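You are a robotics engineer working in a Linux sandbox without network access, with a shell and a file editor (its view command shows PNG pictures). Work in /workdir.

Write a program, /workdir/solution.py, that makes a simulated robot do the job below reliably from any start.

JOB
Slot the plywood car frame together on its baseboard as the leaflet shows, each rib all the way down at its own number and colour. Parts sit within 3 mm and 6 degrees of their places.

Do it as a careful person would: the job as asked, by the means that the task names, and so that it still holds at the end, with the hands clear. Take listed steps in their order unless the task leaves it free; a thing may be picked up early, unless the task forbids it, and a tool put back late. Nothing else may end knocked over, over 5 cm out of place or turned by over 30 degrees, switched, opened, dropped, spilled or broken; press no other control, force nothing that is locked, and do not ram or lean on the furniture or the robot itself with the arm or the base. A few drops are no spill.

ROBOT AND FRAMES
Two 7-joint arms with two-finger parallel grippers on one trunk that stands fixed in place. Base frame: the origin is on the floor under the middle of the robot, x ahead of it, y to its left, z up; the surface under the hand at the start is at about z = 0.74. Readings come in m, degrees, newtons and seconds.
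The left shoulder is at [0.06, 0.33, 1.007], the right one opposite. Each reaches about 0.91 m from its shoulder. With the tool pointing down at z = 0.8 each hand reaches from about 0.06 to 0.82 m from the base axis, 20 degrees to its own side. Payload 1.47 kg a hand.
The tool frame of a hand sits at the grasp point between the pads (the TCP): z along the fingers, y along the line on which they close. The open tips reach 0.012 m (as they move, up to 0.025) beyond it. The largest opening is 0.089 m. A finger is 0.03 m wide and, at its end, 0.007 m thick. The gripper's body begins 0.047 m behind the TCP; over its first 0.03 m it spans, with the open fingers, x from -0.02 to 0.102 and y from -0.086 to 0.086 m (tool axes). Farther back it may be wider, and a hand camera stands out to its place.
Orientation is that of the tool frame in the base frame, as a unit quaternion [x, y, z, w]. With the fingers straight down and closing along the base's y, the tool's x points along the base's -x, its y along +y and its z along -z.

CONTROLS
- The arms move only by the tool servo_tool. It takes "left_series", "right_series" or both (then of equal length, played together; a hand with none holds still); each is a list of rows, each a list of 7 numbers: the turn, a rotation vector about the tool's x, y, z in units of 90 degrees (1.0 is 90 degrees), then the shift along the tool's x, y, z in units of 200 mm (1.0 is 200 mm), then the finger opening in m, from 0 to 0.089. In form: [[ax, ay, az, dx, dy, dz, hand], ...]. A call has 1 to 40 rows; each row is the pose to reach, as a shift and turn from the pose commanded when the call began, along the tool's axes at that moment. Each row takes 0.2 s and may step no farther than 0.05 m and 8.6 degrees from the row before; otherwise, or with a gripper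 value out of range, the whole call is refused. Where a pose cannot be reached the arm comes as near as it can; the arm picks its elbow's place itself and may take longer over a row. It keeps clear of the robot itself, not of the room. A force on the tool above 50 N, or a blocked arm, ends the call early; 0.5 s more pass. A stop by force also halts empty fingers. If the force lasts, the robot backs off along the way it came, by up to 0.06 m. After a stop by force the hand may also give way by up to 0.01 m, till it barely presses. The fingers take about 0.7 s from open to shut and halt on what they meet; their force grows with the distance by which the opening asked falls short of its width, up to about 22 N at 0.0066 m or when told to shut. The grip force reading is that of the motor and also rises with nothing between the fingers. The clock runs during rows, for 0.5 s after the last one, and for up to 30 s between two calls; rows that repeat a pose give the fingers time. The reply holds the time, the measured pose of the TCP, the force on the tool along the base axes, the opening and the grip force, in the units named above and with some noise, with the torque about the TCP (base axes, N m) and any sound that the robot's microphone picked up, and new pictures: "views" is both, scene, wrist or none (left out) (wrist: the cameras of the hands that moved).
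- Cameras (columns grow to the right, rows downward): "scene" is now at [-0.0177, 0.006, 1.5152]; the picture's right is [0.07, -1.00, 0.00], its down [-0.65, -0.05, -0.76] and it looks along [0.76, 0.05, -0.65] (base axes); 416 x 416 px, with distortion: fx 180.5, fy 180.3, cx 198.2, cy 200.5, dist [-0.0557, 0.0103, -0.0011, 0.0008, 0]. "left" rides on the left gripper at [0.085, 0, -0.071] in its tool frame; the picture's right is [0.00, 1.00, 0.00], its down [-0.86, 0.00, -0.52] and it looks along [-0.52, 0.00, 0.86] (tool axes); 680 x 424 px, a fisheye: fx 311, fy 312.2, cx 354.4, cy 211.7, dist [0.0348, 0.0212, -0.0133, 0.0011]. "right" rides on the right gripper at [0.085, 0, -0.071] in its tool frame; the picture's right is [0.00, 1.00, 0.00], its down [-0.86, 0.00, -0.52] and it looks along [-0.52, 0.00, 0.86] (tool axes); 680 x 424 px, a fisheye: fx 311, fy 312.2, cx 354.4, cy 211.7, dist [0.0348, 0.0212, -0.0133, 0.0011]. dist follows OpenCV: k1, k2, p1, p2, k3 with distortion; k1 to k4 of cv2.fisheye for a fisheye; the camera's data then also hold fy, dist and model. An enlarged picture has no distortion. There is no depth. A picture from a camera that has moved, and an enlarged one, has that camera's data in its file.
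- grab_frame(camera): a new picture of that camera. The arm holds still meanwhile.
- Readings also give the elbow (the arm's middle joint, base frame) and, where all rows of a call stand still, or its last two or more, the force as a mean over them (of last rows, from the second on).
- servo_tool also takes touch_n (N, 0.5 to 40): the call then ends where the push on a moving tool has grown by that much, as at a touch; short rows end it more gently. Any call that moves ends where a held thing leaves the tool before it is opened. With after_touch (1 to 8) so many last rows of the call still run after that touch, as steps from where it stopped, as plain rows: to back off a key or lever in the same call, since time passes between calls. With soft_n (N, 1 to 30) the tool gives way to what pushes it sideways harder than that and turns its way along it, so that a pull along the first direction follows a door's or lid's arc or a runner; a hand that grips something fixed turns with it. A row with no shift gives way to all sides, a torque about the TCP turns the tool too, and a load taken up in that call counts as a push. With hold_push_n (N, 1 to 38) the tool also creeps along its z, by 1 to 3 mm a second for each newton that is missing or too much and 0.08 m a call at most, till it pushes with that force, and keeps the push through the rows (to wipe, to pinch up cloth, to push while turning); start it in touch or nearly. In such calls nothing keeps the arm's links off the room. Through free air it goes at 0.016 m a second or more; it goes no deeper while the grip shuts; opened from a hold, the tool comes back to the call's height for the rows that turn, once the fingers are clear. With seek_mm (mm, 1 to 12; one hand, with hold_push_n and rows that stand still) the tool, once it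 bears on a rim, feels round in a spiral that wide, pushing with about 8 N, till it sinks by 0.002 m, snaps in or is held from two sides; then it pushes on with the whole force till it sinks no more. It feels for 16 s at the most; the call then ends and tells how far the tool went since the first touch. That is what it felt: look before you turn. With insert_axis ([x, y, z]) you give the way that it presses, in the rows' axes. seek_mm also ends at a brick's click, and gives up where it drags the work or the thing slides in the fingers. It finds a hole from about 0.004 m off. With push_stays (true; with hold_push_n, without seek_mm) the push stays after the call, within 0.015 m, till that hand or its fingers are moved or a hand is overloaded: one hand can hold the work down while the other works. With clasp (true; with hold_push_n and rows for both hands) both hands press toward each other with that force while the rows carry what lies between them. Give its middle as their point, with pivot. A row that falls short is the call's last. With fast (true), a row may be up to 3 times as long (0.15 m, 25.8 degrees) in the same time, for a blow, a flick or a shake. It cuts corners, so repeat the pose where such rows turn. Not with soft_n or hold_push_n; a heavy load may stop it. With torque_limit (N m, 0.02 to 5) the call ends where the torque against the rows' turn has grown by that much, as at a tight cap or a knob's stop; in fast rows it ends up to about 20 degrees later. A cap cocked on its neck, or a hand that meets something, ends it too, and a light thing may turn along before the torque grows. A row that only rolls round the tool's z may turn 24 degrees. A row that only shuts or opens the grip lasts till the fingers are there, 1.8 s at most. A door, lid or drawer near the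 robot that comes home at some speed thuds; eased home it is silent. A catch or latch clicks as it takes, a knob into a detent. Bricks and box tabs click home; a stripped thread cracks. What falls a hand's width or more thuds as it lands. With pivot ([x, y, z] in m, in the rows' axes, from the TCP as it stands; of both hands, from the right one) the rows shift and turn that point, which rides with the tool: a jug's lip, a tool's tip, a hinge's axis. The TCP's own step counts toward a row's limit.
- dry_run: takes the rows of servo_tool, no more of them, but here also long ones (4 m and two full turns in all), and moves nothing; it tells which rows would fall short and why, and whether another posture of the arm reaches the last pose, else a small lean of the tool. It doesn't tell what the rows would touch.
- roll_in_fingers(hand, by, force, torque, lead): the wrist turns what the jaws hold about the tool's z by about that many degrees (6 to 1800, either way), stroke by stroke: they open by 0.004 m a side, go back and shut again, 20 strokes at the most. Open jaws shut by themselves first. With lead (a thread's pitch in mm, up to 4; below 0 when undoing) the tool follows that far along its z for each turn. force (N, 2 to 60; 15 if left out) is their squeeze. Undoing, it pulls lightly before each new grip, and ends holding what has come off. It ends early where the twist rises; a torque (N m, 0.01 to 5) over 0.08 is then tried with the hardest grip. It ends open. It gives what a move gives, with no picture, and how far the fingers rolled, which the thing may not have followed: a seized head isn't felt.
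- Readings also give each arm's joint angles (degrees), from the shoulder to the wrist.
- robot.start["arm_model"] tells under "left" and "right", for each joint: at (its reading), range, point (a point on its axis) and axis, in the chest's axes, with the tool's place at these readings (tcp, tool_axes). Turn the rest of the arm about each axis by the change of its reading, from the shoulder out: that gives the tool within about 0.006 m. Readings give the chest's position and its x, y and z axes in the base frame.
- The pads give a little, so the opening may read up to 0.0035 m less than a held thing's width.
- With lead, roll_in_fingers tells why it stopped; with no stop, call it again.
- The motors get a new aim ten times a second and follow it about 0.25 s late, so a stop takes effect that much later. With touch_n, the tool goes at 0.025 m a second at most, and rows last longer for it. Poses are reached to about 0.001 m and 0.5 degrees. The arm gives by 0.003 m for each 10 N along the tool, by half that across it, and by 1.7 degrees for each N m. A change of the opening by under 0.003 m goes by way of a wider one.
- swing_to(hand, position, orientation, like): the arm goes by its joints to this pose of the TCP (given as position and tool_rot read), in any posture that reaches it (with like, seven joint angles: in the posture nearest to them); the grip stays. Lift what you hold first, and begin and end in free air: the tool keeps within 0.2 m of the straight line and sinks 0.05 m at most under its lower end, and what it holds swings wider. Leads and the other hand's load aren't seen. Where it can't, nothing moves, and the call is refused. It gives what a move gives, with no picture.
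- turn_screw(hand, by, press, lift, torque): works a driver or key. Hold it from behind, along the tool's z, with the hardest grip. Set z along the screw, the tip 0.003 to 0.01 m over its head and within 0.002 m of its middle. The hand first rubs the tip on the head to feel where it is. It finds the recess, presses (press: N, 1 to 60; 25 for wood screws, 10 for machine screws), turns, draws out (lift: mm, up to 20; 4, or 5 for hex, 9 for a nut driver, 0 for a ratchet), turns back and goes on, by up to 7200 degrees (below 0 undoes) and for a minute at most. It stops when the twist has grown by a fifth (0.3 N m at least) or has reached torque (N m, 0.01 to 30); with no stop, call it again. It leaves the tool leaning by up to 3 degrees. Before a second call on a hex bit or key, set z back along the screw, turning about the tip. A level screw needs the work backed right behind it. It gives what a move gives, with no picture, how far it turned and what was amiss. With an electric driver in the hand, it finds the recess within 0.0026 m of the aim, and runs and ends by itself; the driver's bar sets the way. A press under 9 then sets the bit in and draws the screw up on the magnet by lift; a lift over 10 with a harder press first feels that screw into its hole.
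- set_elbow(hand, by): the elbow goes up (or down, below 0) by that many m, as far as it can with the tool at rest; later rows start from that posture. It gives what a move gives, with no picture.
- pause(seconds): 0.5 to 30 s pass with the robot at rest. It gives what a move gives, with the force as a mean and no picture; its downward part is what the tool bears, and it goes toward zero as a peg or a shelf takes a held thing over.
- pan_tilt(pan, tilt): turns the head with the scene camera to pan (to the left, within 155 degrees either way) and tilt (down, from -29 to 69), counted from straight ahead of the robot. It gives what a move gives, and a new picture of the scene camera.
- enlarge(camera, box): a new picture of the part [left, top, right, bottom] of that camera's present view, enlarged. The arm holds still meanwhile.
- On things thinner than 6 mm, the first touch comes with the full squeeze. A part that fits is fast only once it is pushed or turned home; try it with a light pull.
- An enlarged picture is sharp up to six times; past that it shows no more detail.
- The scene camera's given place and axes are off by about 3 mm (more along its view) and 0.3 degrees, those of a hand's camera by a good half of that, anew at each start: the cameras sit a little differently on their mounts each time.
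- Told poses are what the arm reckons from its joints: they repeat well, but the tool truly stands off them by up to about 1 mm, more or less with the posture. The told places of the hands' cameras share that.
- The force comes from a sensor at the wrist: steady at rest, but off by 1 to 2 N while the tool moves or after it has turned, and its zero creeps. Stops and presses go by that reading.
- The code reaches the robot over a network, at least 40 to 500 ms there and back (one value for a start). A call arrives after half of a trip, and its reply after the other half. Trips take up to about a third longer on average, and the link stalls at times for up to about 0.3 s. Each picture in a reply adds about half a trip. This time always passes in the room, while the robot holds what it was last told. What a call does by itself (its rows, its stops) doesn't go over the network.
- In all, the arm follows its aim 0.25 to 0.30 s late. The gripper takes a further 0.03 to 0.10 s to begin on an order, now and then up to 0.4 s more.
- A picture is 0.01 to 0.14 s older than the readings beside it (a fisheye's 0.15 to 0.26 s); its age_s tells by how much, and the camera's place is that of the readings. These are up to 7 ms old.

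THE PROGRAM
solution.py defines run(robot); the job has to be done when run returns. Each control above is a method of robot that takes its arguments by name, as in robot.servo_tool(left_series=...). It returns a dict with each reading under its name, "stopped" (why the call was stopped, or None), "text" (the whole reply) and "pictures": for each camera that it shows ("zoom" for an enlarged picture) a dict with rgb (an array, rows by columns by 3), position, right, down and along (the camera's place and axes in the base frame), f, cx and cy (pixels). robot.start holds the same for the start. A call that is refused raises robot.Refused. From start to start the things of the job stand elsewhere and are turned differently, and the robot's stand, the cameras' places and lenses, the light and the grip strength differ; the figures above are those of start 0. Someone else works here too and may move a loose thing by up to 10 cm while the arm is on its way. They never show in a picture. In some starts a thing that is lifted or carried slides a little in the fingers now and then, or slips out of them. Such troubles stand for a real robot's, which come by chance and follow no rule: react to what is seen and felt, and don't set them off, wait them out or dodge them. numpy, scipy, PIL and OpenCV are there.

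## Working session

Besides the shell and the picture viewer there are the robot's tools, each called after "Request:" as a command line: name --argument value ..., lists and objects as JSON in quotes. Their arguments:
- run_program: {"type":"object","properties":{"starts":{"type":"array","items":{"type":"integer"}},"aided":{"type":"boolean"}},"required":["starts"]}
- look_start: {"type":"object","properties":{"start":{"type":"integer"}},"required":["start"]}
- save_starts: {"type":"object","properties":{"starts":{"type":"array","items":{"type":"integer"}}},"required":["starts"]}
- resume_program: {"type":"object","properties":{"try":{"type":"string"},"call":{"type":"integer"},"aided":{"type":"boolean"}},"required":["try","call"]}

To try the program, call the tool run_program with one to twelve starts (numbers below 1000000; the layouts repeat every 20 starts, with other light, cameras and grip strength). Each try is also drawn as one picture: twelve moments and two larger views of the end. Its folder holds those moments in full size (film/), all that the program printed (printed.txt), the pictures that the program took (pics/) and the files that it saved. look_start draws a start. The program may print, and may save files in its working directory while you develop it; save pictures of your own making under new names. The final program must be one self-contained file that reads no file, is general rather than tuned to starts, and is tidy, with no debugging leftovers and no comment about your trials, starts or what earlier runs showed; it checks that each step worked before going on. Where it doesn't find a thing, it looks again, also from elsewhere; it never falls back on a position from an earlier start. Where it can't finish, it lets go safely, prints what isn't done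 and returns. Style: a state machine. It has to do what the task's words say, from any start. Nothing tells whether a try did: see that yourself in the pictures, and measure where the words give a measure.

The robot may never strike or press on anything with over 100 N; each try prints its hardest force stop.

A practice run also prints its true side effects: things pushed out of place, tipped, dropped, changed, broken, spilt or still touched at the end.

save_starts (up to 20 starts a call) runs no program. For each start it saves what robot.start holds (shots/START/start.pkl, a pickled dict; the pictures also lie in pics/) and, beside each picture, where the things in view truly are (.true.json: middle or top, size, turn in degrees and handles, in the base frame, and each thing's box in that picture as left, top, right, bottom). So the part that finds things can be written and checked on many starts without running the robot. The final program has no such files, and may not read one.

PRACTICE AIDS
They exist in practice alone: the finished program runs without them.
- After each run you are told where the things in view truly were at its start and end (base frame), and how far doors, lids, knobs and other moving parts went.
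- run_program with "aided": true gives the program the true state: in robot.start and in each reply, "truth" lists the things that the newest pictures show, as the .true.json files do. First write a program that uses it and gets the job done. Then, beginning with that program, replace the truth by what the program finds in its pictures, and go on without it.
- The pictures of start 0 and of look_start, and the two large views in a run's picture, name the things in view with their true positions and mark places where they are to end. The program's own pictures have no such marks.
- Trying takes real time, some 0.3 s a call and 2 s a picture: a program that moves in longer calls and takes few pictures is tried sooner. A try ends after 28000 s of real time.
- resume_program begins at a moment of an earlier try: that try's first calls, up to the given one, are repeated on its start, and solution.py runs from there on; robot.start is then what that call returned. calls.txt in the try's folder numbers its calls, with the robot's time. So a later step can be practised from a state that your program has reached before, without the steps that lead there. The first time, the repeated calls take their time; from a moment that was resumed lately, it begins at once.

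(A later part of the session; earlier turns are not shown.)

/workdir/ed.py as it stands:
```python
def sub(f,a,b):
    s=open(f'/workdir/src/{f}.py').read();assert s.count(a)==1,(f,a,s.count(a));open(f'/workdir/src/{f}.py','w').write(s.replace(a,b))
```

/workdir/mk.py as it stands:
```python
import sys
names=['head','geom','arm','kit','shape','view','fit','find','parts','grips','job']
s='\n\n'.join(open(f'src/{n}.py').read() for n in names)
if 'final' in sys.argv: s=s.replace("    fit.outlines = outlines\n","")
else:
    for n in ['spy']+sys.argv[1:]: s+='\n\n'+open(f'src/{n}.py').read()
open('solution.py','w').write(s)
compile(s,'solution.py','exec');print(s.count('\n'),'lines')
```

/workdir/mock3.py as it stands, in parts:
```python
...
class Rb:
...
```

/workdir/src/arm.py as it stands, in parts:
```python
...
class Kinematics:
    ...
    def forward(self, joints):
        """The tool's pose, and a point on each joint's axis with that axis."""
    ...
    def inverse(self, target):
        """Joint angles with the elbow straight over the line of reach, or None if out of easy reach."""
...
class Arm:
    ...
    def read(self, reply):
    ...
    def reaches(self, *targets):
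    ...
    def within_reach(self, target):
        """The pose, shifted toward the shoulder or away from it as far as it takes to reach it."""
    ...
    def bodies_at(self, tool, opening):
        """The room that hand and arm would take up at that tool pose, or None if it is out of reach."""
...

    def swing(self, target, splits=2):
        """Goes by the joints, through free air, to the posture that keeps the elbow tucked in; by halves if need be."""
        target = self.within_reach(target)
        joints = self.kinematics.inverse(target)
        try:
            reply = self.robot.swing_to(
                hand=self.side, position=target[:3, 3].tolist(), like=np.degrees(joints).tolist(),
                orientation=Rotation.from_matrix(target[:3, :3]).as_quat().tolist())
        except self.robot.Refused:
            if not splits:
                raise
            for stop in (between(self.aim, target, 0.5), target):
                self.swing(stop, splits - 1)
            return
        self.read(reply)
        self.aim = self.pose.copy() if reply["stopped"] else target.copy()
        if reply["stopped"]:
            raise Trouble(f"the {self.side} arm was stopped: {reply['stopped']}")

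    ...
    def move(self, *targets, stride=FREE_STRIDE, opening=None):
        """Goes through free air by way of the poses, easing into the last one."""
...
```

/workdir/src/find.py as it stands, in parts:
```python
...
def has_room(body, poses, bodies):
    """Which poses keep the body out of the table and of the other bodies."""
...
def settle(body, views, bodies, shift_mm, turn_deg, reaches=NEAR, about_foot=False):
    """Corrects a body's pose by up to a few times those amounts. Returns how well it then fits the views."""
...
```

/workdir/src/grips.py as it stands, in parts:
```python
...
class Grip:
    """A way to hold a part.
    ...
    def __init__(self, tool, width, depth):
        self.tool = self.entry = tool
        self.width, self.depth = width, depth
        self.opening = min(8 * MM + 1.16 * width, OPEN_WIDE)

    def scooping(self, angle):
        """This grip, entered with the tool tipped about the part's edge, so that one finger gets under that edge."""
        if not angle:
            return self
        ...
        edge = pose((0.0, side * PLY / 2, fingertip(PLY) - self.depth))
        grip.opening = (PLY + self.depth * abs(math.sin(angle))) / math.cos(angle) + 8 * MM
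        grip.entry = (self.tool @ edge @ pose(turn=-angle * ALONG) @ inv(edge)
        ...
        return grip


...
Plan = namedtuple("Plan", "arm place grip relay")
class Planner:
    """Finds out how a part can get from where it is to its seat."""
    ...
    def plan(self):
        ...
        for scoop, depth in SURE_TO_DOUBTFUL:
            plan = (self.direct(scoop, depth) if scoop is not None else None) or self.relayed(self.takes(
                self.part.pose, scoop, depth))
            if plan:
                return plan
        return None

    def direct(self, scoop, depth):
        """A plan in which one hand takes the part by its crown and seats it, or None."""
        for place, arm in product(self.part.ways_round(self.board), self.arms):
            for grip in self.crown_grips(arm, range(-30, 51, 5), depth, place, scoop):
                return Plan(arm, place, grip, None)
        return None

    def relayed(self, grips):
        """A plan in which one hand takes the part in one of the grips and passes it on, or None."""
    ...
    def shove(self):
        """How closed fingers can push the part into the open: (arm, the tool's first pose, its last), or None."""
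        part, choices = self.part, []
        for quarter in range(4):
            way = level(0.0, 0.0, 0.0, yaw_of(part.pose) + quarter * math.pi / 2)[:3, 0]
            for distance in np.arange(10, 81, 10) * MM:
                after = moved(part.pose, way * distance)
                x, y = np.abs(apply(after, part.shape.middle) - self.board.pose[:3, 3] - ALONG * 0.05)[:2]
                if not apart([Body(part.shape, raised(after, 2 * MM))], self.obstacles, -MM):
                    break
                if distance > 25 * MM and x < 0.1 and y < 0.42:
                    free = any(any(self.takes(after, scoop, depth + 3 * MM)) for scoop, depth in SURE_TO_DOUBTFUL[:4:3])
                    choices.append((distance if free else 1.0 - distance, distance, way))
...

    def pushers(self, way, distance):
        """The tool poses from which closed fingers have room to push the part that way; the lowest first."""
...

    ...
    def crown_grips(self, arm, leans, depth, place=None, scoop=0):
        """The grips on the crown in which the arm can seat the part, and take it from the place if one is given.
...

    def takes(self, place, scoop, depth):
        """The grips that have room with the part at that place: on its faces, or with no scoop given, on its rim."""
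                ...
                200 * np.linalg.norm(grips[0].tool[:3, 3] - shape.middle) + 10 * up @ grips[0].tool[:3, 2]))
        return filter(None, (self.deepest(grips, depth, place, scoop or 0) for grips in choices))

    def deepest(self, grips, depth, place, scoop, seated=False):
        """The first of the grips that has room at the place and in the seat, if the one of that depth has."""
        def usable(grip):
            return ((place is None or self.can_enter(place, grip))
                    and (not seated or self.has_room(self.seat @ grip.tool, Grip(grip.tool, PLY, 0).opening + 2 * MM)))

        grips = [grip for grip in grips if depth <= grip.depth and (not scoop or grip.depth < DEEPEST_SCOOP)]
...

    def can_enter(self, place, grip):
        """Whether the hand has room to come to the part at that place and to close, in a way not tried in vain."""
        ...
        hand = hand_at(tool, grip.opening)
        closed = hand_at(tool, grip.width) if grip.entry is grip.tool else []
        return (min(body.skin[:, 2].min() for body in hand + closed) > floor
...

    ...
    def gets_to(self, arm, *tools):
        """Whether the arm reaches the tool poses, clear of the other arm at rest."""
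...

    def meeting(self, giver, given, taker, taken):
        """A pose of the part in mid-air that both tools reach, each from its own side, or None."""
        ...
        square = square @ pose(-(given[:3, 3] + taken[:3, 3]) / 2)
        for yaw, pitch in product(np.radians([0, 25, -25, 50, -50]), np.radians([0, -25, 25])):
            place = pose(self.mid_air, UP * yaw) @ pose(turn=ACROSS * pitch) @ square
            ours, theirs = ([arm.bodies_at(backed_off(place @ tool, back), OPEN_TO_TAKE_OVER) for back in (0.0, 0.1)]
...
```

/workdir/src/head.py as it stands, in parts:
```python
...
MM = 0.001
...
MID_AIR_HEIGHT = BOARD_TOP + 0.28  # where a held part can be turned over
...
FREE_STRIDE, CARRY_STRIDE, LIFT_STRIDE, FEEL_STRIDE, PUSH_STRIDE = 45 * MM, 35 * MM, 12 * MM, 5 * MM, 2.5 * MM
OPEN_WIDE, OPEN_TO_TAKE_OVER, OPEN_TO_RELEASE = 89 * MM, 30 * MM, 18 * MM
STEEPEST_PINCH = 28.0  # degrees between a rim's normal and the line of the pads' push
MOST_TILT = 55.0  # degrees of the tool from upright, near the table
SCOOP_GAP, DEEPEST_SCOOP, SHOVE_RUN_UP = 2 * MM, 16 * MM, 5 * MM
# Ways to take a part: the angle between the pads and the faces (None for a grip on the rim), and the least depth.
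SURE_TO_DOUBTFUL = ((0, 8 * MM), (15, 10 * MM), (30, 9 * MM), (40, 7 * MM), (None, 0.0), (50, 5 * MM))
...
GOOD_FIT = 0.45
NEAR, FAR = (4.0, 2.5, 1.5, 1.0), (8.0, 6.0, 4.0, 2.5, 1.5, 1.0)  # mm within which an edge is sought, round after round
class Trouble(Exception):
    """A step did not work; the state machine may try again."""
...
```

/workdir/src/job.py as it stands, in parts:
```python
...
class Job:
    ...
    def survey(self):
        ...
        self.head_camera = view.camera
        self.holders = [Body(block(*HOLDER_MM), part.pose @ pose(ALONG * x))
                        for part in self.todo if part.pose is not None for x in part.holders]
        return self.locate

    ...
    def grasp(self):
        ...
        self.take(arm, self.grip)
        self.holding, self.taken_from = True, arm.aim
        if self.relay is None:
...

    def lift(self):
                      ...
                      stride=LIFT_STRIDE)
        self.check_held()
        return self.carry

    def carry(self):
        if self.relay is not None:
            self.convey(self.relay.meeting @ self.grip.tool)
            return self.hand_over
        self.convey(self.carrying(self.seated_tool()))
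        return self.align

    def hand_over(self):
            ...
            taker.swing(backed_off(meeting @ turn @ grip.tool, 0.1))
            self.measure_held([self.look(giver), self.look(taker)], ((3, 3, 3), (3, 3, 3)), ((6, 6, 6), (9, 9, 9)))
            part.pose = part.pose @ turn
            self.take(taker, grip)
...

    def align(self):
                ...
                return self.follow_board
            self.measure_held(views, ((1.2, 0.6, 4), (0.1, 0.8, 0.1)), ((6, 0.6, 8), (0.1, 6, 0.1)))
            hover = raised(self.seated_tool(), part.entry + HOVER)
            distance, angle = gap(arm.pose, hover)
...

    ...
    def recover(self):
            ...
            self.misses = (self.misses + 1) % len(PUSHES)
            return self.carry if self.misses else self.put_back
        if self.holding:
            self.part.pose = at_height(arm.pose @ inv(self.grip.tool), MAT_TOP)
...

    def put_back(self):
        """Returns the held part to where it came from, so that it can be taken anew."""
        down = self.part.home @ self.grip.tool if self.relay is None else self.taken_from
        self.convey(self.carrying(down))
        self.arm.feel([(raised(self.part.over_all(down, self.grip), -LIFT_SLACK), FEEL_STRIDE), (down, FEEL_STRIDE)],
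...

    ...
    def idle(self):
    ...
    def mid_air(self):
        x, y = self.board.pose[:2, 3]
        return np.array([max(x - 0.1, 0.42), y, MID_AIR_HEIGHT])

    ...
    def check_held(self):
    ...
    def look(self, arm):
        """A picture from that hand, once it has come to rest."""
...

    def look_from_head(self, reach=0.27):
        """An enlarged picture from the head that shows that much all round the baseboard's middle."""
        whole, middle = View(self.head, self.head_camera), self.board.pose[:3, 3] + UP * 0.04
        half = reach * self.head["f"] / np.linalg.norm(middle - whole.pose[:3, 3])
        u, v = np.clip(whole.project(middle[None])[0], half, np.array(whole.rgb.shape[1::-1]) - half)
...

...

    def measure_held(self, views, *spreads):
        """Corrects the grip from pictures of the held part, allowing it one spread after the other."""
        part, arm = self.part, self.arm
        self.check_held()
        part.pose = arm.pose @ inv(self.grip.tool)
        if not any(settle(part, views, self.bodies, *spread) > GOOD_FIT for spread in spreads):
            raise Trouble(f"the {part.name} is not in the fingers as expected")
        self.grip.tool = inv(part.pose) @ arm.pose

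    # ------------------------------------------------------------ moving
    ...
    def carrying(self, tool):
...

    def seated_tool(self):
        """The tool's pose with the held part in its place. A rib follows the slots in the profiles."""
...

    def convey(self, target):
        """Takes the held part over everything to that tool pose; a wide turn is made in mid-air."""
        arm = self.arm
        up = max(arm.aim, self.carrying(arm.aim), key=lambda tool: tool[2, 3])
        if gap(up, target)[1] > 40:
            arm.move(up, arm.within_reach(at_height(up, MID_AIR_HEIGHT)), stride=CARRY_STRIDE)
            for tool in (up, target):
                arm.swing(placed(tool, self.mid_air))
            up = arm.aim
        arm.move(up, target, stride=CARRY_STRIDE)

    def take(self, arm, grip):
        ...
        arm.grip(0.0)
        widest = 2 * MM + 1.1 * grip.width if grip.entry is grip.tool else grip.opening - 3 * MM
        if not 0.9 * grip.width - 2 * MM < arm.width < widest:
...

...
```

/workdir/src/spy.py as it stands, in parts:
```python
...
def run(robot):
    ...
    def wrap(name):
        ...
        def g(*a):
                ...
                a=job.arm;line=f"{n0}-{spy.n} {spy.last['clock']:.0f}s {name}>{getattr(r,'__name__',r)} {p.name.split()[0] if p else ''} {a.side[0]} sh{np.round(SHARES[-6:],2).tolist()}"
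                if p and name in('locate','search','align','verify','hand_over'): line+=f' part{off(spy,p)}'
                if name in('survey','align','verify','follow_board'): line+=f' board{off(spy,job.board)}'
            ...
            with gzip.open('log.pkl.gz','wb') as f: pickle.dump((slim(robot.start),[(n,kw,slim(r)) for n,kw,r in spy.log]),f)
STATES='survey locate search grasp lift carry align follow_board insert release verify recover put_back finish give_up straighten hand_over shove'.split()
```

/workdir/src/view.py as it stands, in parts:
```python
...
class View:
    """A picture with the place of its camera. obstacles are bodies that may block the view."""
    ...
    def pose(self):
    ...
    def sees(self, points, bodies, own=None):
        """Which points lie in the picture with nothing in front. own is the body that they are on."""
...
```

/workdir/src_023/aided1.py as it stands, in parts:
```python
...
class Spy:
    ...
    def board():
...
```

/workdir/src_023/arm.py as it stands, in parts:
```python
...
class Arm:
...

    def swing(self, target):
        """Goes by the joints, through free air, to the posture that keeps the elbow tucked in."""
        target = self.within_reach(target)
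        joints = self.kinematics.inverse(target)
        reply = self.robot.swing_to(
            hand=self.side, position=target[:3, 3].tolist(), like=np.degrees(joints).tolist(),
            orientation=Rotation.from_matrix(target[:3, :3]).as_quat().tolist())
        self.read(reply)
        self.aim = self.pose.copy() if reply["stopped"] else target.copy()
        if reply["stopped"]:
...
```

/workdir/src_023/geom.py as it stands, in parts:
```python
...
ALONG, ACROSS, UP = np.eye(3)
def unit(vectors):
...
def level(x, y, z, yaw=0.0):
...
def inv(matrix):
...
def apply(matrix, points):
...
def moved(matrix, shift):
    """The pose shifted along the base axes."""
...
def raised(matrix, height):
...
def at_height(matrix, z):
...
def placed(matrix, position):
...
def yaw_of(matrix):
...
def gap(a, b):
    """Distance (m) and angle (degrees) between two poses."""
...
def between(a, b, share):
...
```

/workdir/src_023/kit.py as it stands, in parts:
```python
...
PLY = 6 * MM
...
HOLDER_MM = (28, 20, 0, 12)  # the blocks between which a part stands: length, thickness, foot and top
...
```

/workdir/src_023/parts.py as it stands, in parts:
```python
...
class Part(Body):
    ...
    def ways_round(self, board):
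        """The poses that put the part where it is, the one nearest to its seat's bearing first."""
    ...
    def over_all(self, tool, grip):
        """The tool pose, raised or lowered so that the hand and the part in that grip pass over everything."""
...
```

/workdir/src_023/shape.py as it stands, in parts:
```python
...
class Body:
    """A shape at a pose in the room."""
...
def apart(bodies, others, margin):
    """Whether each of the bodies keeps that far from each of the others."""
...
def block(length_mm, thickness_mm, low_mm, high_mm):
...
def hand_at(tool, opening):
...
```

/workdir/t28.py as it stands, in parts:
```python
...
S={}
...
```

```bash
cd /workdir && cp -r src src_026 && cat > e1.py <<'EOF'
from ed import sub
sub('arm','''    def swing(self, target, splits=2):
        """Goes by the joints, through free air, to the posture that keeps the elbow tucked in; by halves if need be."""
        target = self.within_reach(target)
        joints = self.kinematics.inverse(target)
        try:
''','''    def swing(self, target):
        """Goes by the joints, through free air, to the posture that keeps the elbow tucked in."""
        target = self.within_reach(target)
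        self.swing_as(target, self.kinematics.inverse(target))

    def swing_as(self, target, joints, splits=3):
        """Swings to the pose in a posture like that one; by halves if the whole way is refused."""
        try:
''')
sub('arm','''            for stop in (between(self.aim, target, 0.5), target):
                self.swing(stop, splits - 1)
            return
''','''            halfway = (self.joints + joints) / 2
            stop = self.kinematics.forward(halfway)[0]
            self.swing_as(at_height(stop, max(stop[2, 3], min(self.aim[2, 3], target[2, 3]))), halfway, splits - 1)
            self.swing_as(target, joints, splits - 1)
            return
''')
sub('job','''        up = max(arm.aim, self.carrying(arm.aim), key=lambda tool: tool[2, 3])
        if gap(up, target)[1] > 40:
            arm.move(up, arm.within_reach(at_height(up, MID_AIR_HEIGHT)), stride=CARRY_STRIDE)
            for tool in (up, target):
                arm.swing(placed(tool, self.mid_air))
            up = arm.aim
''','''        up = arm.aim if arm.aim[2, 3] > self.part.over_all(arm.aim, self.grip)[2, 3] - MM else self.carrying(arm.aim)
        if gap(up, target)[1] > 40:
            arm.move(up, self.aloft(up), stride=CARRY_STRIDE)
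            arm.swing(self.aloft(target))
            up = arm.aim
''')
sub('job','''    def seated_tool(self):''','''    def aloft(self, tool):
        """The tool pose, moved to where the held part has room to turn."""
        x, y = tool[:2, 3]
        return self.arm.within_reach(placed(tool, (min(x, self.mid_air[0]), y, MID_AIR_HEIGHT)))

    def seated_tool(self):''')
sub('job','''        return np.array([max(x - 0.1, 0.42), y, MID_AIR_HEIGHT])''','''        return np.array([x + 0.1 - self.part.shape.high[0], y, MID_AIR_HEIGHT])''')
sub('job','''        self.check_held()
        return self.carry

    def carry(self):''','''        self.check_held()
        return self.inspect if self.grip.is_scoop and self.relay is None else self.carry

    def inspect(self):
        """Shows the held part's face to the head, to measure how it sits in the fingers."""
        self.convey(Planner(self).showing(self.arm, self.grip, View(self.head, self.head_camera)))
        self.measure_aloft([self.arm])
        return self.carry

    def carry(self):''')
sub('job','''            self.measure_held([self.look(giver), self.look(taker)], ((3, 3, 3), (3, 3, 3)), ((6, 6, 6), (9, 9, 9)))
''','''            self.measure_aloft(self.arms)
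''')
sub('job','''            self.measure_held(views, ((1.2, 0.6, 4), (0.1, 0.8, 0.1)), ((6, 0.6, 8), (0.1, 6, 0.1)))
''','''            self.measure_held(views, (0,), (1.2, 0.6, 4), (0.1, 0.8, 0.1), NEAR)
''')
sub('job','''    def measure_held(self, views, *spreads):
        """Corrects the grip from pictures of the held part, allowing it one spread after the other."""
        part, arm = self.part, self.arm
        self.check_held()
        part.pose = arm.pose @ inv(self.grip.tool)
        if not any(settle(part, views, self.bodies, *spread) > GOOD_FIT for spread in spreads):
            raise Trouble(f"the {part.name} is not in the fingers as expected")
        self.grip.tool = inv(part.pose) @ arm.pose
''','''    def measure_aloft(self, arms):
        """Corrects the grip on a part in mid-air, from the head and from those hands."""
        shape = self.part.shape
        middle = apply(self.arm.pose @ inv(self.grip.tool), shape.middle)
        views = [self.look(arm) for arm in arms] + [self.look_from_head(shape.high[0] + 0.06, middle)]
        spreads = ((3, 0.8, 3), (0.5, 3, 0.5)) if self.grip.width == PLY else ((3, 3, 3), (4, 4, 4))
        self.measure_held(views, (0, 8, -8, 16, -16, 28, -28, 42, -42), *spreads, FAR)

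    def measure_held(self, views, swivels_deg, *spreads):
        """Corrects the grip from pictures of the held part, which may have swivelled that far between the pads."""
        part, arm, results = self.part, self.arm, []
        self.check_held()
        for swivel in np.radians(swivels_deg):
            part.pose = arm.pose @ pose(turn=ACROSS * swivel) @ inv(self.grip.tool)
            results.append((settle(part, views, self.bodies, *spreads), part.pose))
        share, part.pose = max(results, key=lambda result: result[0])
        if share < GOOD_FIT:
            raise Trouble(f"the {part.name} is not in the fingers as expected")
        self.grip.tool = inv(part.pose) @ arm.pose
''')
sub('job','''    def look_from_head(self, reach=0.27):
        """An enlarged picture from the head that shows that much all round the baseboard's middle."""
        whole, middle = View(self.head, self.head_camera), self.board.pose[:3, 3] + UP * 0.04
''','''    def look_from_head(self, reach=0.27, middle=None):
        """An enlarged picture from the head that shows that much all round a point, or round the frame's middle."""
        whole = View(self.head, self.head_camera)
        if middle is None:
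            middle = self.board.pose[:3, 3] + UP * 0.04
''')
sub('job','''            return self.carry if self.misses else self.put_back
''','''            if not self.misses:
                return self.put_back
            return self.inspect if self.misses % 2 and self.relay is None else self.carry
''')
sub('job','''        self.holders = [Body(block(*HOLDER_MM), part.pose @ pose(ALONG * x))
                        for part in self.todo if part.pose is not None for x in part.holders]
''','''        for part in (part for part in self.todo if part.pose is not None):
            part.home = part.pose
            self.holders += [Body(block(*HOLDER_MM), part.pose @ pose(ALONG * x)) for x in part.holders]
''')
sub('job','''        down = self.part.home @ self.grip.tool if self.relay is None else self.taken_from
''','''        upright = self.relay is None and self.part.home is not None
        down = (self.part.home if upright else self.taken_from) @ self.grip.tool
''')
sub('job','''self.holding, self.taken_from = True, arm.aim''','''self.holding, self.taken_from = True, part.pose''')
sub('job','''widest = 2 * MM + 1.1 * grip.width if grip.entry is grip.tool else grip.opening - 3 * MM''','''widest = grip.opening - 3 * MM if grip.is_scoop else 2 * MM + 1.1 * grip.width''')
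sub('grips','''        self.width, self.depth = width, depth
''','''        self.width, self.depth, self.is_scoop = width, depth, False
''')
sub('grips','''        grip.opening = (PLY''','''        grip.is_scoop = True
        grip.opening = (PLY''')
sub('grips','''closed = hand_at(tool, grip.width) if grip.entry is grip.tool else []''','''closed = [] if grip.is_scoop else hand_at(tool, grip.width)''')
sub('grips','''            plan = (self.direct(scoop, depth) if scoop is not None else None) or self.relayed(self.takes(
                self.part.pose, scoop, depth))
            if plan:
''','''            plan = None if scoop is None else self.direct(scoop, depth)
            plan = plan or self.relayed(self.takes(self.part.pose, scoop, depth))
            if plan:
''')
sub('grips','''        """A plan in which one hand takes the part by its crown and seats it, or None."""
        for place, arm in product(self.part.ways_round(self.board), self.arms):
            for grip in self.crown_grips(arm, range(-30, 51, 5), depth, place, scoop):
                return Plan(arm, place, grip, None)
        return None
''','''        """A plan in which one hand takes the part, best by its crown, and seats it, or None."""
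        places = self.part.ways_round(self.board)
        for place, arm in product(places, self.arms):
            for grip in self.crown_grips(arm, range(-30, 51, 5), depth, place, scoop):
                return Plan(arm, place, grip, None)
        for place in places:
            for grip in self.takes(place, scoop, depth, seated=True):
                for arm in self.arms:
                    if all(self.reaches(arm, tool, grip, 0.0) for tool in (place @ grip.entry, self.seat @ grip.tool)):
                        return Plan(arm, place, grip, None)
        return None
''')
sub('grips','''    def takes(self, place, scoop, depth):''','''    def takes(self, place, scoop, depth, seated=False):''')
sub('grips','''self.deepest(grips, depth, place, scoop or 0) for''','''self.deepest(grips, depth, place, scoop or 0, seated) for''')
sub('grips','''    def deepest(self, grips, depth, place, scoop, seated=False):''','''    def deepest(self, grips, depth, place, scoop, seated):''')
sub('grips','''            return ((place is None or self.can_enter(place, grip))
                    and (not seated or self.has_room(self.seat @ grip.tool, Grip(grip.tool, PLY, 0).opening + 2 * MM)))
''','''            return (not seated or self.can_seat(grip)) and (place is None or self.can_enter(place, grip))
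''')
sub('grips','''    def can_enter(self, place, grip):''','''    def can_seat(self, grip):
        """Whether the hand has room to seat the part and let go of it, with its camera looking down on the frame."""
        tool = self.seat @ grip.tool
        lean = math.degrees(math.atan2(tool[2, 0], -tool[2, 2]))
        return SEATING_LEANS[0] < lean < SEATING_LEANS[1] and self.has_room(tool, OPEN_TO_RELEASE - MM)

    def can_enter(self, place, grip):''')
sub('head','''MOST_TILT = 55.0  # degrees of the tool from upright, near the table
''','''MOST_TILT = 55.0  # degrees of the tool from upright, near the table
SEATING_LEANS = (-32.0, 62.0)  # degrees of the tool from upright at the seat; above 0 the camera is on top
''')
sub('grips','''        for yaw, pitch in product(np.radians([0, 25, -25, 50, -50]), np.radians([0, -25, 25])):
            place = pose(self.mid_air, UP * yaw) @''','''        for nearer, yaw, pitch in product((0.0, 0.07), np.radians([0, 25, -25, 50, -50]), np.radians([0, -25, 25])):
            place = pose(self.mid_air - ALONG * nearer, UP * yaw) @''')
sub('grips','''    def meeting(self, giver''','''    def showing(self, arm, grip, head):
        """The tool pose in mid-air at which that view shows most of the held part's face."""
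        choices = []
        for nearer, yaw in product((0.0, 0.07, 0.14), np.radians([0, 45, -45, 70, -70, 90, -90])):
            tool = pose(self.mid_air - ALONG * nearer, UP * yaw) @ placed(self.seat @ grip.tool, np.zeros(3))
            if self.gets_to(arm, tool):
                seen = head.sees(apply(tool @ inv(grip.tool), self.part.shape.skin), arm.bodies_at(tool, PLY)).mean()
                choices.append((seen * abs(unit(head.pose[:3, 3] - tool[:3, 3]) @ tool[:3, 1]) - nearer, tool))
        if not choices:
            raise Trouble(f"the {self.part.name} cannot be shown to the head")
        return max(choices, key=lambda choice: choice[0])[1]

    def meeting(self, giver''')
sub('grips','''        part, choices = self.part, []
        for quarter in range(4):
            way = level(0.0, 0.0, 0.0, yaw_of(part.pose) + quarter * math.pi / 2)[:3, 0]
            for distance in np.arange(10, 81, 10) * MM:
                after = moved(part.pose, way * distance)
                x, y = np.abs(apply(after, part.shape.middle) - self.board.pose[:3, 3] - ALONG * 0.05)[:2]
                if not apart([Body(part.shape, raised(after, 2 * MM))], self.obstacles, -MM):
                    break
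                if distance > 25 * MM and x < 0.1 and y < 0.42:
''','''        part, choices = self.part, []
        for quarter in range(4):
            way = level(0.0, 0.0, 0.0, yaw_of(part.pose) + quarter * math.pi / 2)[:3, 0]
            for distance in np.arange(10, 81, 10) * MM:
                after = moved(part.pose, way * distance)
                if self.overlap(after) > self.overlap(part.pose) + 3:
                    break
                if distance > 25 * MM and self.stray(after) < self.stray(part.pose) + 10 * MM:
''')
sub('grips','''    def pushers(self, way, distance):''','''    def overlap(self, place):
        """With how many points the part at that place and the things round it reach into one another."""
        part = Body(self.part.shape, raised(place, 2 * MM))
        return sum((part.distance(other.skin) < -MM).sum() + (other.distance(part.skin) < -MM).sum()
                   for other in self.obstacles)

    def stray(self, place):
        """How far the part at that place is outside the area in which the hands work at ease."""
        off = apply(place, self.part.shape.middle) - self.board.pose[:3, 3] - ALONG * 0.05
        return np.maximum(np.abs(off[:2]) - (0.09, 0.41), 0.0).sum()

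    def pushers(self, way, distance):''')
sub('spy',"hand_over shove'.split()","hand_over shove inspect'.split()")
sub('spy',"name in('locate','search','align','verify','hand_over')","name in('locate','search','align','verify','hand_over','inspect')")
EOF
python e1.py && python mk.py && cat mock1.py mock3.py
```

```text
1935 lines
import pickle,numpy as np,importlib.util,os,sys,json,glob
from scipy.spatial.transform import Rotation as Ro
os.chdir('/tmp')
sp=importlib.util.spec_from_file_location('s','/workdir/solution.py');m=importlib.util.module_from_spec(sp);sp.loader.exec_module(m)
class R:
    replay=1
    class Refused(Exception):pass
    def __init__(s,st):
        s.start=st;s.r=dict(st);s.k={h:m.Kinematics(st,h) for h in('left','right')};s.t=0;s.n=0
        s.p={h:m.pose(st[h+'_position'],Ro.from_quat(st[h+'_tool_rot']).as_rotvec()) for h in s.k}
    def put(s,h,p,check=True):
        s.p[h]=p;s.r[h+'_position']=p[:3,3];s.r[h+'_tool_rot']=Ro.from_matrix(p[:3,:3]).as_quat()
        m.ELBOW_ROOM=9;s.k[h].limits[3]=.3,3;q=s.k[h].inverse(p);m.ELBOW_ROOM=.51
        if q is None: print('   far',h,p[:3,3].round(3),s.n)
        else: s.r[h+'_joint angles']=np.degrees(q)
        d=np.linalg.norm((s.p['left']-s.p['right'])[:2,3])
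        if d<.19: print('   close',round(d,3),s.n)
    def reply(s,stop=None): s.n+=1;s.r.update(stopped=stop,text='',clock=s.t);return dict(s.r,pictures={})
    def swing_to(s,hand,position,orientation,like): s.t+=3.5;s.put(hand,m.pose(position,Ro.from_quat(orientation).as_rotvec()));return s.reply()
    def servo_tool(s,**kw):
        for h in s.k:
            rows=kw.get(h+'_series')
            if rows is None: continue
            assert 1<=len(rows)<=40;p0=last=s.p[h]
            for k,r in enumerate(rows):
                p=p0@m.pose(np.array(r[3:6])*.2,np.array(r[:3])*np.pi/2);d,a=m.gap(p,last);assert d<=.05 and a<=8.6,(d,a);last=p;s.t+=.2
                if k%3==0 or k==len(rows)-1: s.put(h,p)
            s.r[h+'_grip_width']=max(.006,rows[-1][6])
        s.t+=.5;return s.reply()
    def pause(s,seconds): s.t+=seconds;return s.reply()
    def grab_frame(s,camera): s.n+=1;return dict(pictures={camera:dict(s.start['pictures'][camera])},text='')
    def enlarge(s,camera,box): s.n+=1;assert min(box)>=0 and max(box)<=416;return dict(pictures={'zoom':dict(s.start['pictures']['scene'])},text='')
for n in map(int,sys.argv[1:]):
    st=pickle.load(open(f'/workdir/shots/{n}/start.pkl','rb'))
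    c=[e for f in glob.glob(f'/workdir/shots/{n}/pics/*true.json') for e in json.load(open(f))['things'] if e['name']=='blue taped rib'][0]['centre'];bx,by=c[0]-.035,c[1]-.245
    Y=dict(zip(('first','second')+m.COLOURS,(.19,-.19,.29,-.335,-.245,.38,-.29,.245,-.38,.335)))
    def find(b,*a):
        n=getattr(b,'name','board').split()[0]
        b.pose=m.level(bx,by,.772) if n=='board' else m.level(bx+.153,by+Y[n],.752,-np.pi/2) if n in('first','second') else m.level(bx+.035,by+Y[n],.752);return True
    m.find=find;m.guesses=lambda b,*a:(find(b),[b.pose])[1];m.wrong_colour=lambda*a:False;m.standing_poses=lambda*a:None;m.settle=lambda*a,**k:1;m.fit=lambda*a:[1]
    m.print=lambda *a:None if 'in its' in a[0] else print(*a)
    r=R(st);m.run(r);print([l.split()[3:5]+l.split()[-3:] for l in open('/tmp/dev.txt') if 'grasp>' in l and 'lean=0' not in l]);print(n,round(bx,3),round(by,3),'t',round(r.t),'calls',r.n)
"""kinematic mock of the recovery on the recorded scenes"""
from t28 import *
from scipy.spatial.transform import Rotation as Ro
class Rb:
    class Refused(Exception):pass
    def __init__(s,j,st):
        s.j=j;s.start=st;s.r=dict(st);s.k={a.side:a.kinematics for a in j.arms};s.n=0;s.msg=[];s.state=''
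        s.p={a.side:a.pose.copy() for a in j.arms};s.check=False
    def say(s,x):
        x=s.state+':'+x
        if s.check and x not in s.msg: s.msg.append(x)
    def put(s,h,p):
        s.p[h]=p;s.r[h+'_position']=p[:3,3];s.r[h+'_tool_rot']=Ro.from_matrix(p[:3,:3]).as_quat();j=s.j
        b=m.LEAST_ELBOW_BEND;m.LEAST_ELBOW_BEND=.3;q=s.k[h].inverse(p);m.LEAST_ELBOW_BEND=b
        if q is None: s.say('far')
        else: s.r[h+'_joint angles']=np.degrees(q)
        a=j.arms[h=='right'];o=j.arms[h!='right'];hand=m.hand_at(p,a.opening if a.opening else .006)
        ob=[b for b in j.bodies if b is not j.part]+j.holders
        if not m.apart(hand,ob,0): s.say('hand-hits')
        if not m.apart(hand,o.bodies(),.004 if s.state=='hand_over' else .02): s.say('arms')
        if j.holding and a is j.arm and s.state in('carry','hand_over'):
            P=[m.Body(j.part.shape,p@m.inv(j.grip.tool))]
            if not m.apart(P,ob,.002): s.say('part-hits')
    def reply(s,stop=None): s.n+=1;s.r.update(stopped=stop,text='',clock=0);return dict(s.r,pictures={})
    def swing_to(s,hand,position,orientation,like): s.put(hand,m.pose(position,Ro.from_quat(orientation).as_rotvec()));return s.reply()
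    def servo_tool(s,**kw):
        for h in s.k:
            rows=kw.get(h+'_series')
            if rows is None: continue
            p0=s.p[h]
            for k,r in enumerate(rows):
                if k%2==0 or k==len(rows)-1: s.put(h,p0@m.pose(np.array(r[3:6])*.2,np.array(r[:3])*np.pi/2))
            j=s.j;s.r[h+'_grip_width']=max(j.grip.width if j.grip and h==j.arm.side else .006,rows[-1][6])
        return s.reply()
    def pause(s,seconds): return s.reply()
    def grab_frame(s,camera): return dict(pictures={camera:dict(s.start['pictures'][camera])},text='')
    def enlarge(s,camera,box): return dict(pictures={'zoom':dict(s.start['pictures']['scene'])},text='')
m.wrong_colour=lambda*a:False;m.settle=lambda*a,**k:1;m.fit=lambda*a:[1]
def go(run,s):
    j=scene(run,s);r=Rb(j,j.robot.start);j.robot=r
    for a in j.arms: a.robot=r
    O=m.Job.profile_offset;j.profile_offset=lambda:O(j) if j.profiles else np.zeros(3)
    for a in j.arms: j.park(a)
    j.arm=j.arms_by_side(j.part.pose[1,3])[0];j.look_from(j.arm,*j.part.pose[:2,3],-135)
    r.check=True;st=j.locate;seq=[]
    try:
        while st.__name__ not in('insert','search'):
            r.state=st.__name__;seq.append(r.state[:2]);st=st()
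    except (m.Trouble,m.Stuck) as e: r.say(str(e))
    return seq,r.msg,j
if __name__=='__main__':
  for k,((run,i),s) in enumerate(S.items()):
    if k%2!=int(sys.argv[1]) or s['tilt']<8 and (run[9:],s['todo'][0][0][:3]) not in(('9','red'),('9','ora'),('6','yel')): continue
    seq,msg,j=go(run,s)
    if msg: print(run[9:],j.part.name[:3],'t',s['tilt'],'-'.join(seq),msg,flush=True)
```

```bash
cd /workdir && cat t28.py && cat nt.py | head -40 && cat src/res.py | cut -c1-220 | grep -v '^STATE\|^DATA' | head -40 | awk 'length<221'
```

```text
from ds import *
import time
S={}
for k in (0,1): S.update(pickle.load(open(f'/workdir/scenes{k}.pkl','rb')))
def scene(run,s,cache={}):
    if run not in cache: cache[run]=pickle.load(open(f'/workdir/shots/{int(run[9:])%20}/start.pkl','rb'))
    r=R.__new__(R);r.start=cache[run];j=m.Job(r);P={p.name:p for p in j.todo};j.board.pose=s['board'];j.todo=[]
    for n,q in s['todo']: P[n].pose=q;j.todo.append(P[n])
    for n,q in s['done']: j.done.append(m.Seated(P[n],j.board));j.done[-1].on_board=q
    for a in j.arms: a.kinematics.middle=j.board.pose[1,3]
    j.holders=[m.Body(m.block(*m.HOLDER_MM),p) for p in s['holders']];return j
def desc(j,pl):
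    if pl is None: return 'NONE'
    g=pl.grip;T=pl.place@g.entry
    s=f"{pl.arm.side[0]} w{g.width*1e3:.0f} d{g.depth*1e3:.0f} sc{m.gap(g.tool,g.entry)[1]:.0f} at{np.round(g.tool[[0,2],3]*1e3).astype(int).tolist()} z{np.round(T[:3,2],1).tolist()}"
    if pl.relay: r=pl.relay;s+=f" RELAY {np.degrees(np.arccos(g.tool[:3,2]@(r.turn@r.grip.tool)[:3,2])):.0f}"
    return s
if __name__=='__main__':
  for k,((run,i),s) in enumerate(S.items()):
    if k%2!=int(sys.argv[1]): continue
    j=scene(run,s);t=time.time();pl=m.Planner(j).plan()
    if pl is None or pl.relay or s['tilt']>10 or pl.grip.entry is not pl.grip.tool: print(run[9:],j.part.name[:3],'t',s['tilt'],desc(j,pl),'%.0fs'%(time.time()-t),flush=True)
    if pl is None:
        t=time.time();sh=m.Planner(j).shove()
        print(run[9:],'   shove',sh and (sh[0].side,np.round((sh[1][:3,3]-m.apply(j.part.pose,j.part.shape.middle))*1e3),np.round((sh[2]-sh[1])[:3,3]*1e3),np.round(np.degrees(m.yaw_of(sh[1])))),'%.0fs'%(time.time()-t))
"""scene from a run's notes: job_at(run, index or call)"""
from rp import *
import gzip
def notes(run): return pickle.load(gzip.open(f'/workdir/runs/{run}/notes.pkl.gz'))
def job_at(run,call,cache={}):
    s=[n for n in notes(run) if n['n']<=call][-1];k=int(run.split('start')[1])%20
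    if k not in cache: cache[k]=pickle.load(open(f'/workdir/shots/{k}/start.pkl','rb'))
    r=R.__new__(R);r.start=cache[k];j=m.Job(r);P={p.name:p for p in j.todo};j.board.pose=s['board'];j.todo=[]
    for n,q in s['todo'].items(): P[n].pose=q;j.todo.append(P[n])
    for n,q in s['done'].items(): j.done.append(m.Seated(P[n],j.board));j.done[-1].on_board=q
    for a in j.arms: a.kinematics.middle=j.board.pose[1,3]
    j.holders=[m.Body(m.block(*m.HOLDER_MM),p) for p in s['holders']];return j
def desc(j,pl):
    if pl is None: return 'NONE'
    g=pl.grip;T=pl.place@g.entry
    s=f"{pl.arm.side[0]} w{g.width*1e3:.0f} d{g.depth*1e3:.0f} sc{m.gap(g.tool,g.entry)[1]:.0f} at{np.round(g.tool[[0,2],3]*1e3).astype(int).tolist()} z{np.round(T[:3,2],1).tolist()}"
    if pl.relay: r=pl.relay;s+=f" RELAY {np.degrees(np.arccos(g.tool[:3,2]@(r.turn@r.grip.tool)[:3,2])):.0f}"
    return s
def shove_debug(j):
    import math;MM=.001;P=m.Planner(j);part=j.part
    for q in range(4):
        way=m.level(0,0,0,m.yaw_of(part.pose)+q*math.pi/2)[:3,0]
        pen=[round(1e3*min(min(o.distance(b.skin).min(),b.distance(o.skin).min()) for o in P.obstacles),1) for b in (m.Body(part.shape,m.raised(m.moved(part.pose,way*d*MM),2*MM)) for d in range(0,71,10))]
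        print('  ',way,np.array(pen),[sum(1 for _ in P.pushers(way,d)) for d in (.03,.06)])
import base64,zlib
def _un(x):
    if isinstance(x,tuple): return np.array(x[1])
    if isinstance(x,dict): return {k:_un(v) for k,v in x.items()}
    if isinstance(x,list): return [_un(v) for v in x]
    return x
ST,STARTS=_un(pickle.loads(zlib.decompress(base64.b64decode('eNrsnQk8Vdv7/2WISKHJlBSJikhzsklaqBASyeyYx2OIRipJIYUGpVIqDQqVBrIbSCUKJQohicwl8/Bfe+9DN+73e/98p9zfOq/7enWuvZ+1P3vttZ7nWe+z9lq+rBGjmUYxER/jcMkd4ZJAaeNL4pMFsC/HM8p
_run=run
class Resumed:
    def __init__(s,robot):
        s.robot=robot;now=robot.start;s.Refused=robot.Refused
        s.state=ST[min(ST,key=lambda k:abs(k[0]-now['clock'])/30+1e3*np.linalg.norm(np.array(k[1])-now['left_position']))]
        s.start=dict(STARTS[s.state['run']]);s.start['pictures']={n:dict(p,rgb=np.full((416,416,3),128,np.uint8)) for n,p in s.start['pictures'].items()}
        s.start.update({k:v for k,v in now.items() if k not in('pictures','arm_model')})
    def __getattr__(s,n): return getattr(s.robot,n)
def HOOK(job,spy):
    n=spy.robot.state
    for c,(p,w) in zip((job.arms[0].camera,job.arms[1].camera,job.head_camera),n['cams']): c.pose,c.white=p,w
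    job.board.pose=n['board'];job.holders=[Body(block(*HOLDER_MM),p) for p in n['holders']];todo=[];job.left=[]
    for p in job.todo:
        if p.name in n['done']: job.done.append(Seated(p,job.board));job.done[-1].on_board=n['done'][p.name]
        elif p.name in n['left']: p.pose=n['left'][p.name];job.left.append(p)
        else: p.pose=p.home=n['todo'][p.name];todo.append(p)
    job.todo=todo;job.arm=job.arms[n['arm']=='right'];first=todo[0]
    for a in job.arms: a.opening=max(a.width,.018);a.kinematics.middle=job.board.pose[1,3]
    B=Job.bodies.fget;Job.bodies=property(lambda s:B(s)+s.left)
    O=Job.profile_offset;Job.profile_offset=lambda s:O(s) if s.profiles else np.zeros(3)
    job.survey=job.search;loc=job.locate
    def locate(): return loc() if job.part is first else None
    job.locate=locate
    if 'EXPERIMENT' in globals(): EXPERIMENT(job,spy)
def run(robot):
    try: _run(Resumed(robot))
    finally:
        import builtins;builtins.print(open('dev.txt').read()[-5000:])
```

```bash
cd /workdir && python - <<'EOF'
s=open('mock3.py').read()
s=s.replace("b=m.LEAST_ELBOW_BEND;m.LEAST_ELBOW_BEND=.3;q=s.k[h].inverse(p);m.LEAST_ELBOW_BEND=b","m.ELBOW_ROOM=9;s.k[h].limits[3]=.3,3;q=s.k[h].inverse(p);m.ELBOW_ROOM=.51;s.k[h].limits[3]=m.ELBOW_BENDS")
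s=s.replace("s.state in('carry','hand_over')","s.state in('carry','hand_over','inspect')")
s=s.replace("def go(run,s):\n","""def shifted(s,to):
    if to is None: return s
    d=np.r_[to,0]-s['board'][:3,3]*(1,1,0);T=lambda p:None if p is None else m.moved(p,d)
    return dict(s,board=T(s['board']),todo=[(n,T(q)) for n,q in s['todo']],holders=[T(h) for h in s['holders']])
def go(run,s):
""")
s=s[:s.index("if __name__")]+'''if __name__=='__main__':
  from t28 import desc
  for k,((run,i),s) in enumerate(S.items()):
    if k%2!=int(sys.argv[1]) or s['tilt']<8 and (run[9:],s['todo'][0][0][:3]) not in(('9','red'),('9','ora'),('6','yel')): continue
    out=[]
    for to in (None,(.455,-.03),(.6,.14))[:int(sys.argv[2])]:
        t=time.time();seq,msg,j=go(run,shifted(s,to))
        out.append(('-'.join(seq[1:]).replace('gr-li-','').replace('ca-al','ok') or 'loc')+(str(msg) if msg else '')+' %.0fs'%(time.time()-t))
    print(run[9:],j.part.name[:3],'t',s['tilt'],' | '.join(out),flush=True)
'''
open('mock3.py','w').write(s)
EOF
(timeout 560 python mock3.py 0 1 > /tmp/m0.txt 2>&1 &  timeout 560 python mock3.py 1 1 > /tmp/m1.txt 2>&1; wait); cat /tmp/m0.txt /tmp/m1.txt
```

```text
0 fir t 34 ok 0s
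0 ora t 9 sh 14s
0 tea t 51 ok 3s
1 red t 59 sh['shove:no hand can get at the red rib'] 23s
2 bla t 8 ok 0s
3 red t 90 ca-ha-ok 17s
3 bla t 90 ca-ha-ok 15s
5 red t 90 ca-ha-ok 20s
5 yel t 101 ca-ha-ok 19s
5 tea t 90 in-ok 15s
6 gre t 25 ok 0s
8 ora t 32 sh['shove:hand-hits'] 17s
8 gre t 16 sh 19s
9 ora t 0 sh 14s
9 tea t 37 ok 0s
10 fir t 49 ok 1s
10 gre t 17 ok 1s
10 blu t 101 ca-ha-ok 20s
10 bla t 99 ca-ha-ok 16s
11 ora t 8 ok 0s
0 red t 90 in-ok 13s
0 gre t 25 ok 0s
0 blu t 8 ok 0s
1 ora t 21 sh['shove:no hand can get at the orange rib'] 21s
1 tea t 51 ok 3s
2 yel t 74 in-ok 14s
2 tea t 75 ca-ha-ok 20s
2 pur t 8 ok 2s
3 ora t 8 ok 2s
3 tea t 47 ok 2s
5 sec t 69 in-ok 10s
5 gre t 106 ca-ha-ok 19s
5 blu t 90 ca-ha-ok 19s
6 yel t 1 ok 0s
6 tea t 64 ca-ha-ok 13s
6 pur t 64 in-ok 10s
8 tea t 11 ok 0s
9 red t 0 ok 3s
9 gre t 100 ca-ha-ok 17s
9 bla t 90 ca-ha-ok 16s
10 red t 90 ca-ha-ok 20s
11 tea t 43 ok 3s
```

```bash
cd /workdir && sed -i 's/for to in (None,(.455,-.03),(.6,.14))\[:int(sys.argv\[2\])\]/for to in ((None,),((.455,-.03),(.6,.14)))[int(sys.argv[2])]/' mock3.py && (timeout 1500 python mock3.py 0 1 > /tmp/m0.txt 2>&1 &  timeout 1500 python mock3.py 1 1 > /tmp/m1.txt 2>&1; wait); cat /tmp/m0.txt /tmp/m1.txt
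```

```text
0 fir t 34 ok 0s | ok 0s
0 ora t 9 sh 16s | sh 15s
0 tea t 51 ok 2s | ok 3s
1 red t 59 sh['shove:hand-hits'] 17s | sh['shove:far'] 17s
2 bla t 8 ok 0s | ok 0s
3 red t 90 sh 21s | in-ok 13s
3 bla t 90 ca-ha-ok 15s | ca-ha-ok['align:far'] 16s
5 red t 90 sh 22s | ca-ha-ok 21s
5 yel t 101 ca-ha-ok 20s | ca-ha-ok 19s
5 tea t 90 ca-ha-ok 20s | in-ok 15s
6 gre t 25 ok 0s | ok 0s
8 ora t 32 sh['shove:hand-hits'] 17s | sh 16s
8 gre t 16 sh 18s | ca-ha-ok['grasp:hand-hits', 'lift:hand-hits'] 22s
9 ora t 0 sh 13s | sh 13s
9 tea t 37 ok 0s | ok 1s
10 fir t 49 ok 0s | ok 0s
10 gre t 17 ok 1s | ok 1s
10 blu t 101 ca-ha-ok 22s | ca-ha-ok 18s
10 bla t 99 ca-ha-ok 13s | ca-ha-ok 14s
11 ora t 8 ok 0s | ok 0s
0 red t 90 sh 18s | in-ok 13s
0 gre t 25 ok 0s | ok 0s
0 blu t 8 ok 0s | ok 0s
1 ora t 21 sh['shove:no hand can get at the orange rib'] 21s | sh['shove:hand-hits'] 14s
1 tea t 51 ok 2s | ok 3s
2 yel t 74 sh['shove:arms'] 21s | in-ok['lift:far'] 14s
2 tea t 75 ca-ha-ok 19s | ca-ha-ok 19s
2 pur t 8 ok 0s | ok 2s
3 ora t 8 ok 3s | ok 2s
3 tea t 47 ok 2s | ok 3s
5 sec t 69 in-ok 14s | in-ok 11s
5 gre t 106 ca-ha-ok 18s | ca-ha-ok 19s
5 blu t 90 ca-ha-ok['carry:arms'] 19s | ca-ha-ok 20s
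6 yel t 1 ok 0s | ok 0s
6 tea t 64 ca-ha-ok 14s | ca-ha-ok 20s
6 pur t 64 ca-ha-ok 8s | in-ok 10s
8 tea t 11 ok 0s | ok 1s
9 red t 0 ok 3s | ok 3s
9 gre t 100 ca-ha-ok 15s | ca-ha-ok 16s
9 bla t 90 ca-ha-ok 14s | in-ok 12s
10 red t 90 sh 16s | ca-ha-ok 18s
11 tea t 43 ok 2s | ok 3s
```

```bash
cd /workdir && cat > t34.py <<'EOF'
from mock3 import *
from nt import shove_debug
def say(s,x):
    if s.check and (s.state,x,s.n) not in s.__dict__.setdefault('seen',set()):
        s.seen.add((s.state,x,s.n));j=s.j;a=j.arm;p=s.p[a.side]
        ob=[b for b in j.bodies if b is not j.part]+j.holders
        print('   ',s.state,x,s.n,a.side,p[:3,3].round(3),p[:3,2].round(2),round(a.opening,3),[getattr(b,'name',type(b).__name__) for b in ob if not m.apart(m.hand_at(p,a.opening or .006),[b],0)],s.p[j.idle.side][:3,3].round(3))
Rb.say=say
for c in sys.argv[1:]:
    r,n,k=c.split(':')
    for (run,i),s in S.items():
        if run[9:]==r and s['todo'][0][0][:3]==n:
            print(c,s['tilt']);s=shifted(s,(None,(.455,-.03),(.6,.14))[int(k)]);seq,msg,j=go(run,s);print(seq,m.apply(j.part.pose,j.part.shape.middle)-j.board.pose[:3,3],j.part.pose[:3,:3].round(2).tolist())
EOF
(python t34.py 8:ora:0 1:red:1 1:ora:2 > /tmp/a.txt 2>&1 & python t34.py 2:yel:1 5:blu:1 8:gre:2 > /tmp/b.txt 2>&1; wait); cat /tmp/a.txt /tmp/b.txt
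```

```text
8:ora:0 32
    shove hand-hits 9 right [ 0.46 -0.29  0.78] [ 0. -0. -1.] 0.0 ['Body'] [0.5  0.4  0.97]
['lo', 'sh'] [ 0.05 -0.36  0.01] [[1.0, 0.03, -0.01], [-0.03, 0.85, -0.53], [-0.0, 0.53, 0.85]]
1:red:1 59
    shove hand-hits 12 right [0.43 0.18 0.79] [ 0.5  -0.   -0.87] 0.0 ['Seated'] [0.5  0.32 0.97]
['lo', 'sh'] [ 0.03  0.21 -0.01] [[1.0, -0.0, -0.0], [-0.0, 0.51, -0.86], [0.0, 0.86, 0.51]]
1:ora:2 21
    shove hand-hits 10 right [ 0.57 -0.17  0.78] [ 0.5  -0.   -0.87] 0.0 ['teal rib'] [0.58 0.49 0.97]
    shove hand-hits 11 right [ 0.57 -0.17  0.78] [ 0.5  -0.   -0.87] 0.0 ['teal rib'] [0.58 0.49 0.97]
['lo', 'sh'] [ 0.03 -0.3   0.01] [[1.0, -0.0, 0.01], [-0.0, 0.93, 0.37], [-0.01, -0.37, 0.93]]
2:yel:1 74
    shove arms 9 left [ 0.38 -0.24  0.97] [ 0.5  -0.   -0.87] 0.089 [] [ 0.5  -0.38  0.97]
    shove arms 10 left [ 0.38 -0.24  0.94] [ 0.5  -0.   -0.87] 0.0 [] [ 0.5  -0.38  0.97]
['lo', 'sh'] [ 0.02 -0.22 -0.01] [[1.0, 0.0, -0.01], [-0.01, 0.25, -0.97], [0.0, 0.97, 0.25]]
5:blu:1 90
    carry arms 17 right [0.41 0.18 1.05] [ 0.74  0.17 -0.65] 0.0 [] [0.5  0.32 0.97]
['lo', 'gr', 'li', 'ca', 'ha', 'ca', 'al'] [-0.    0.06  0.15] [[1.0, -0.0, 0.0], [0.0, 1.0, -0.0], [0.0, 0.0, 1.0]]
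8:gre:2 16
    grasp hand-hits 13 left [0.57 0.4  0.82] [ 0.45 -0.6  -0.66] 0.0 ['blue rib'] [ 0.58 -0.21  0.97]
    lift hand-hits 14 left [0.58 0.4  0.83] [ 0.45 -0.6  -0.66] 0.0 ['blue rib'] [ 0.58 -0.21  0.97]
['lo', 'gr', 'li', 'ca', 'ha', 'ca', 'al'] [ 0.   -0.02  0.15] [[1.0, -0.0, 0.0], [0.0, 1.0, 0.0], [-0.0, -0.0, 1.0]]
```

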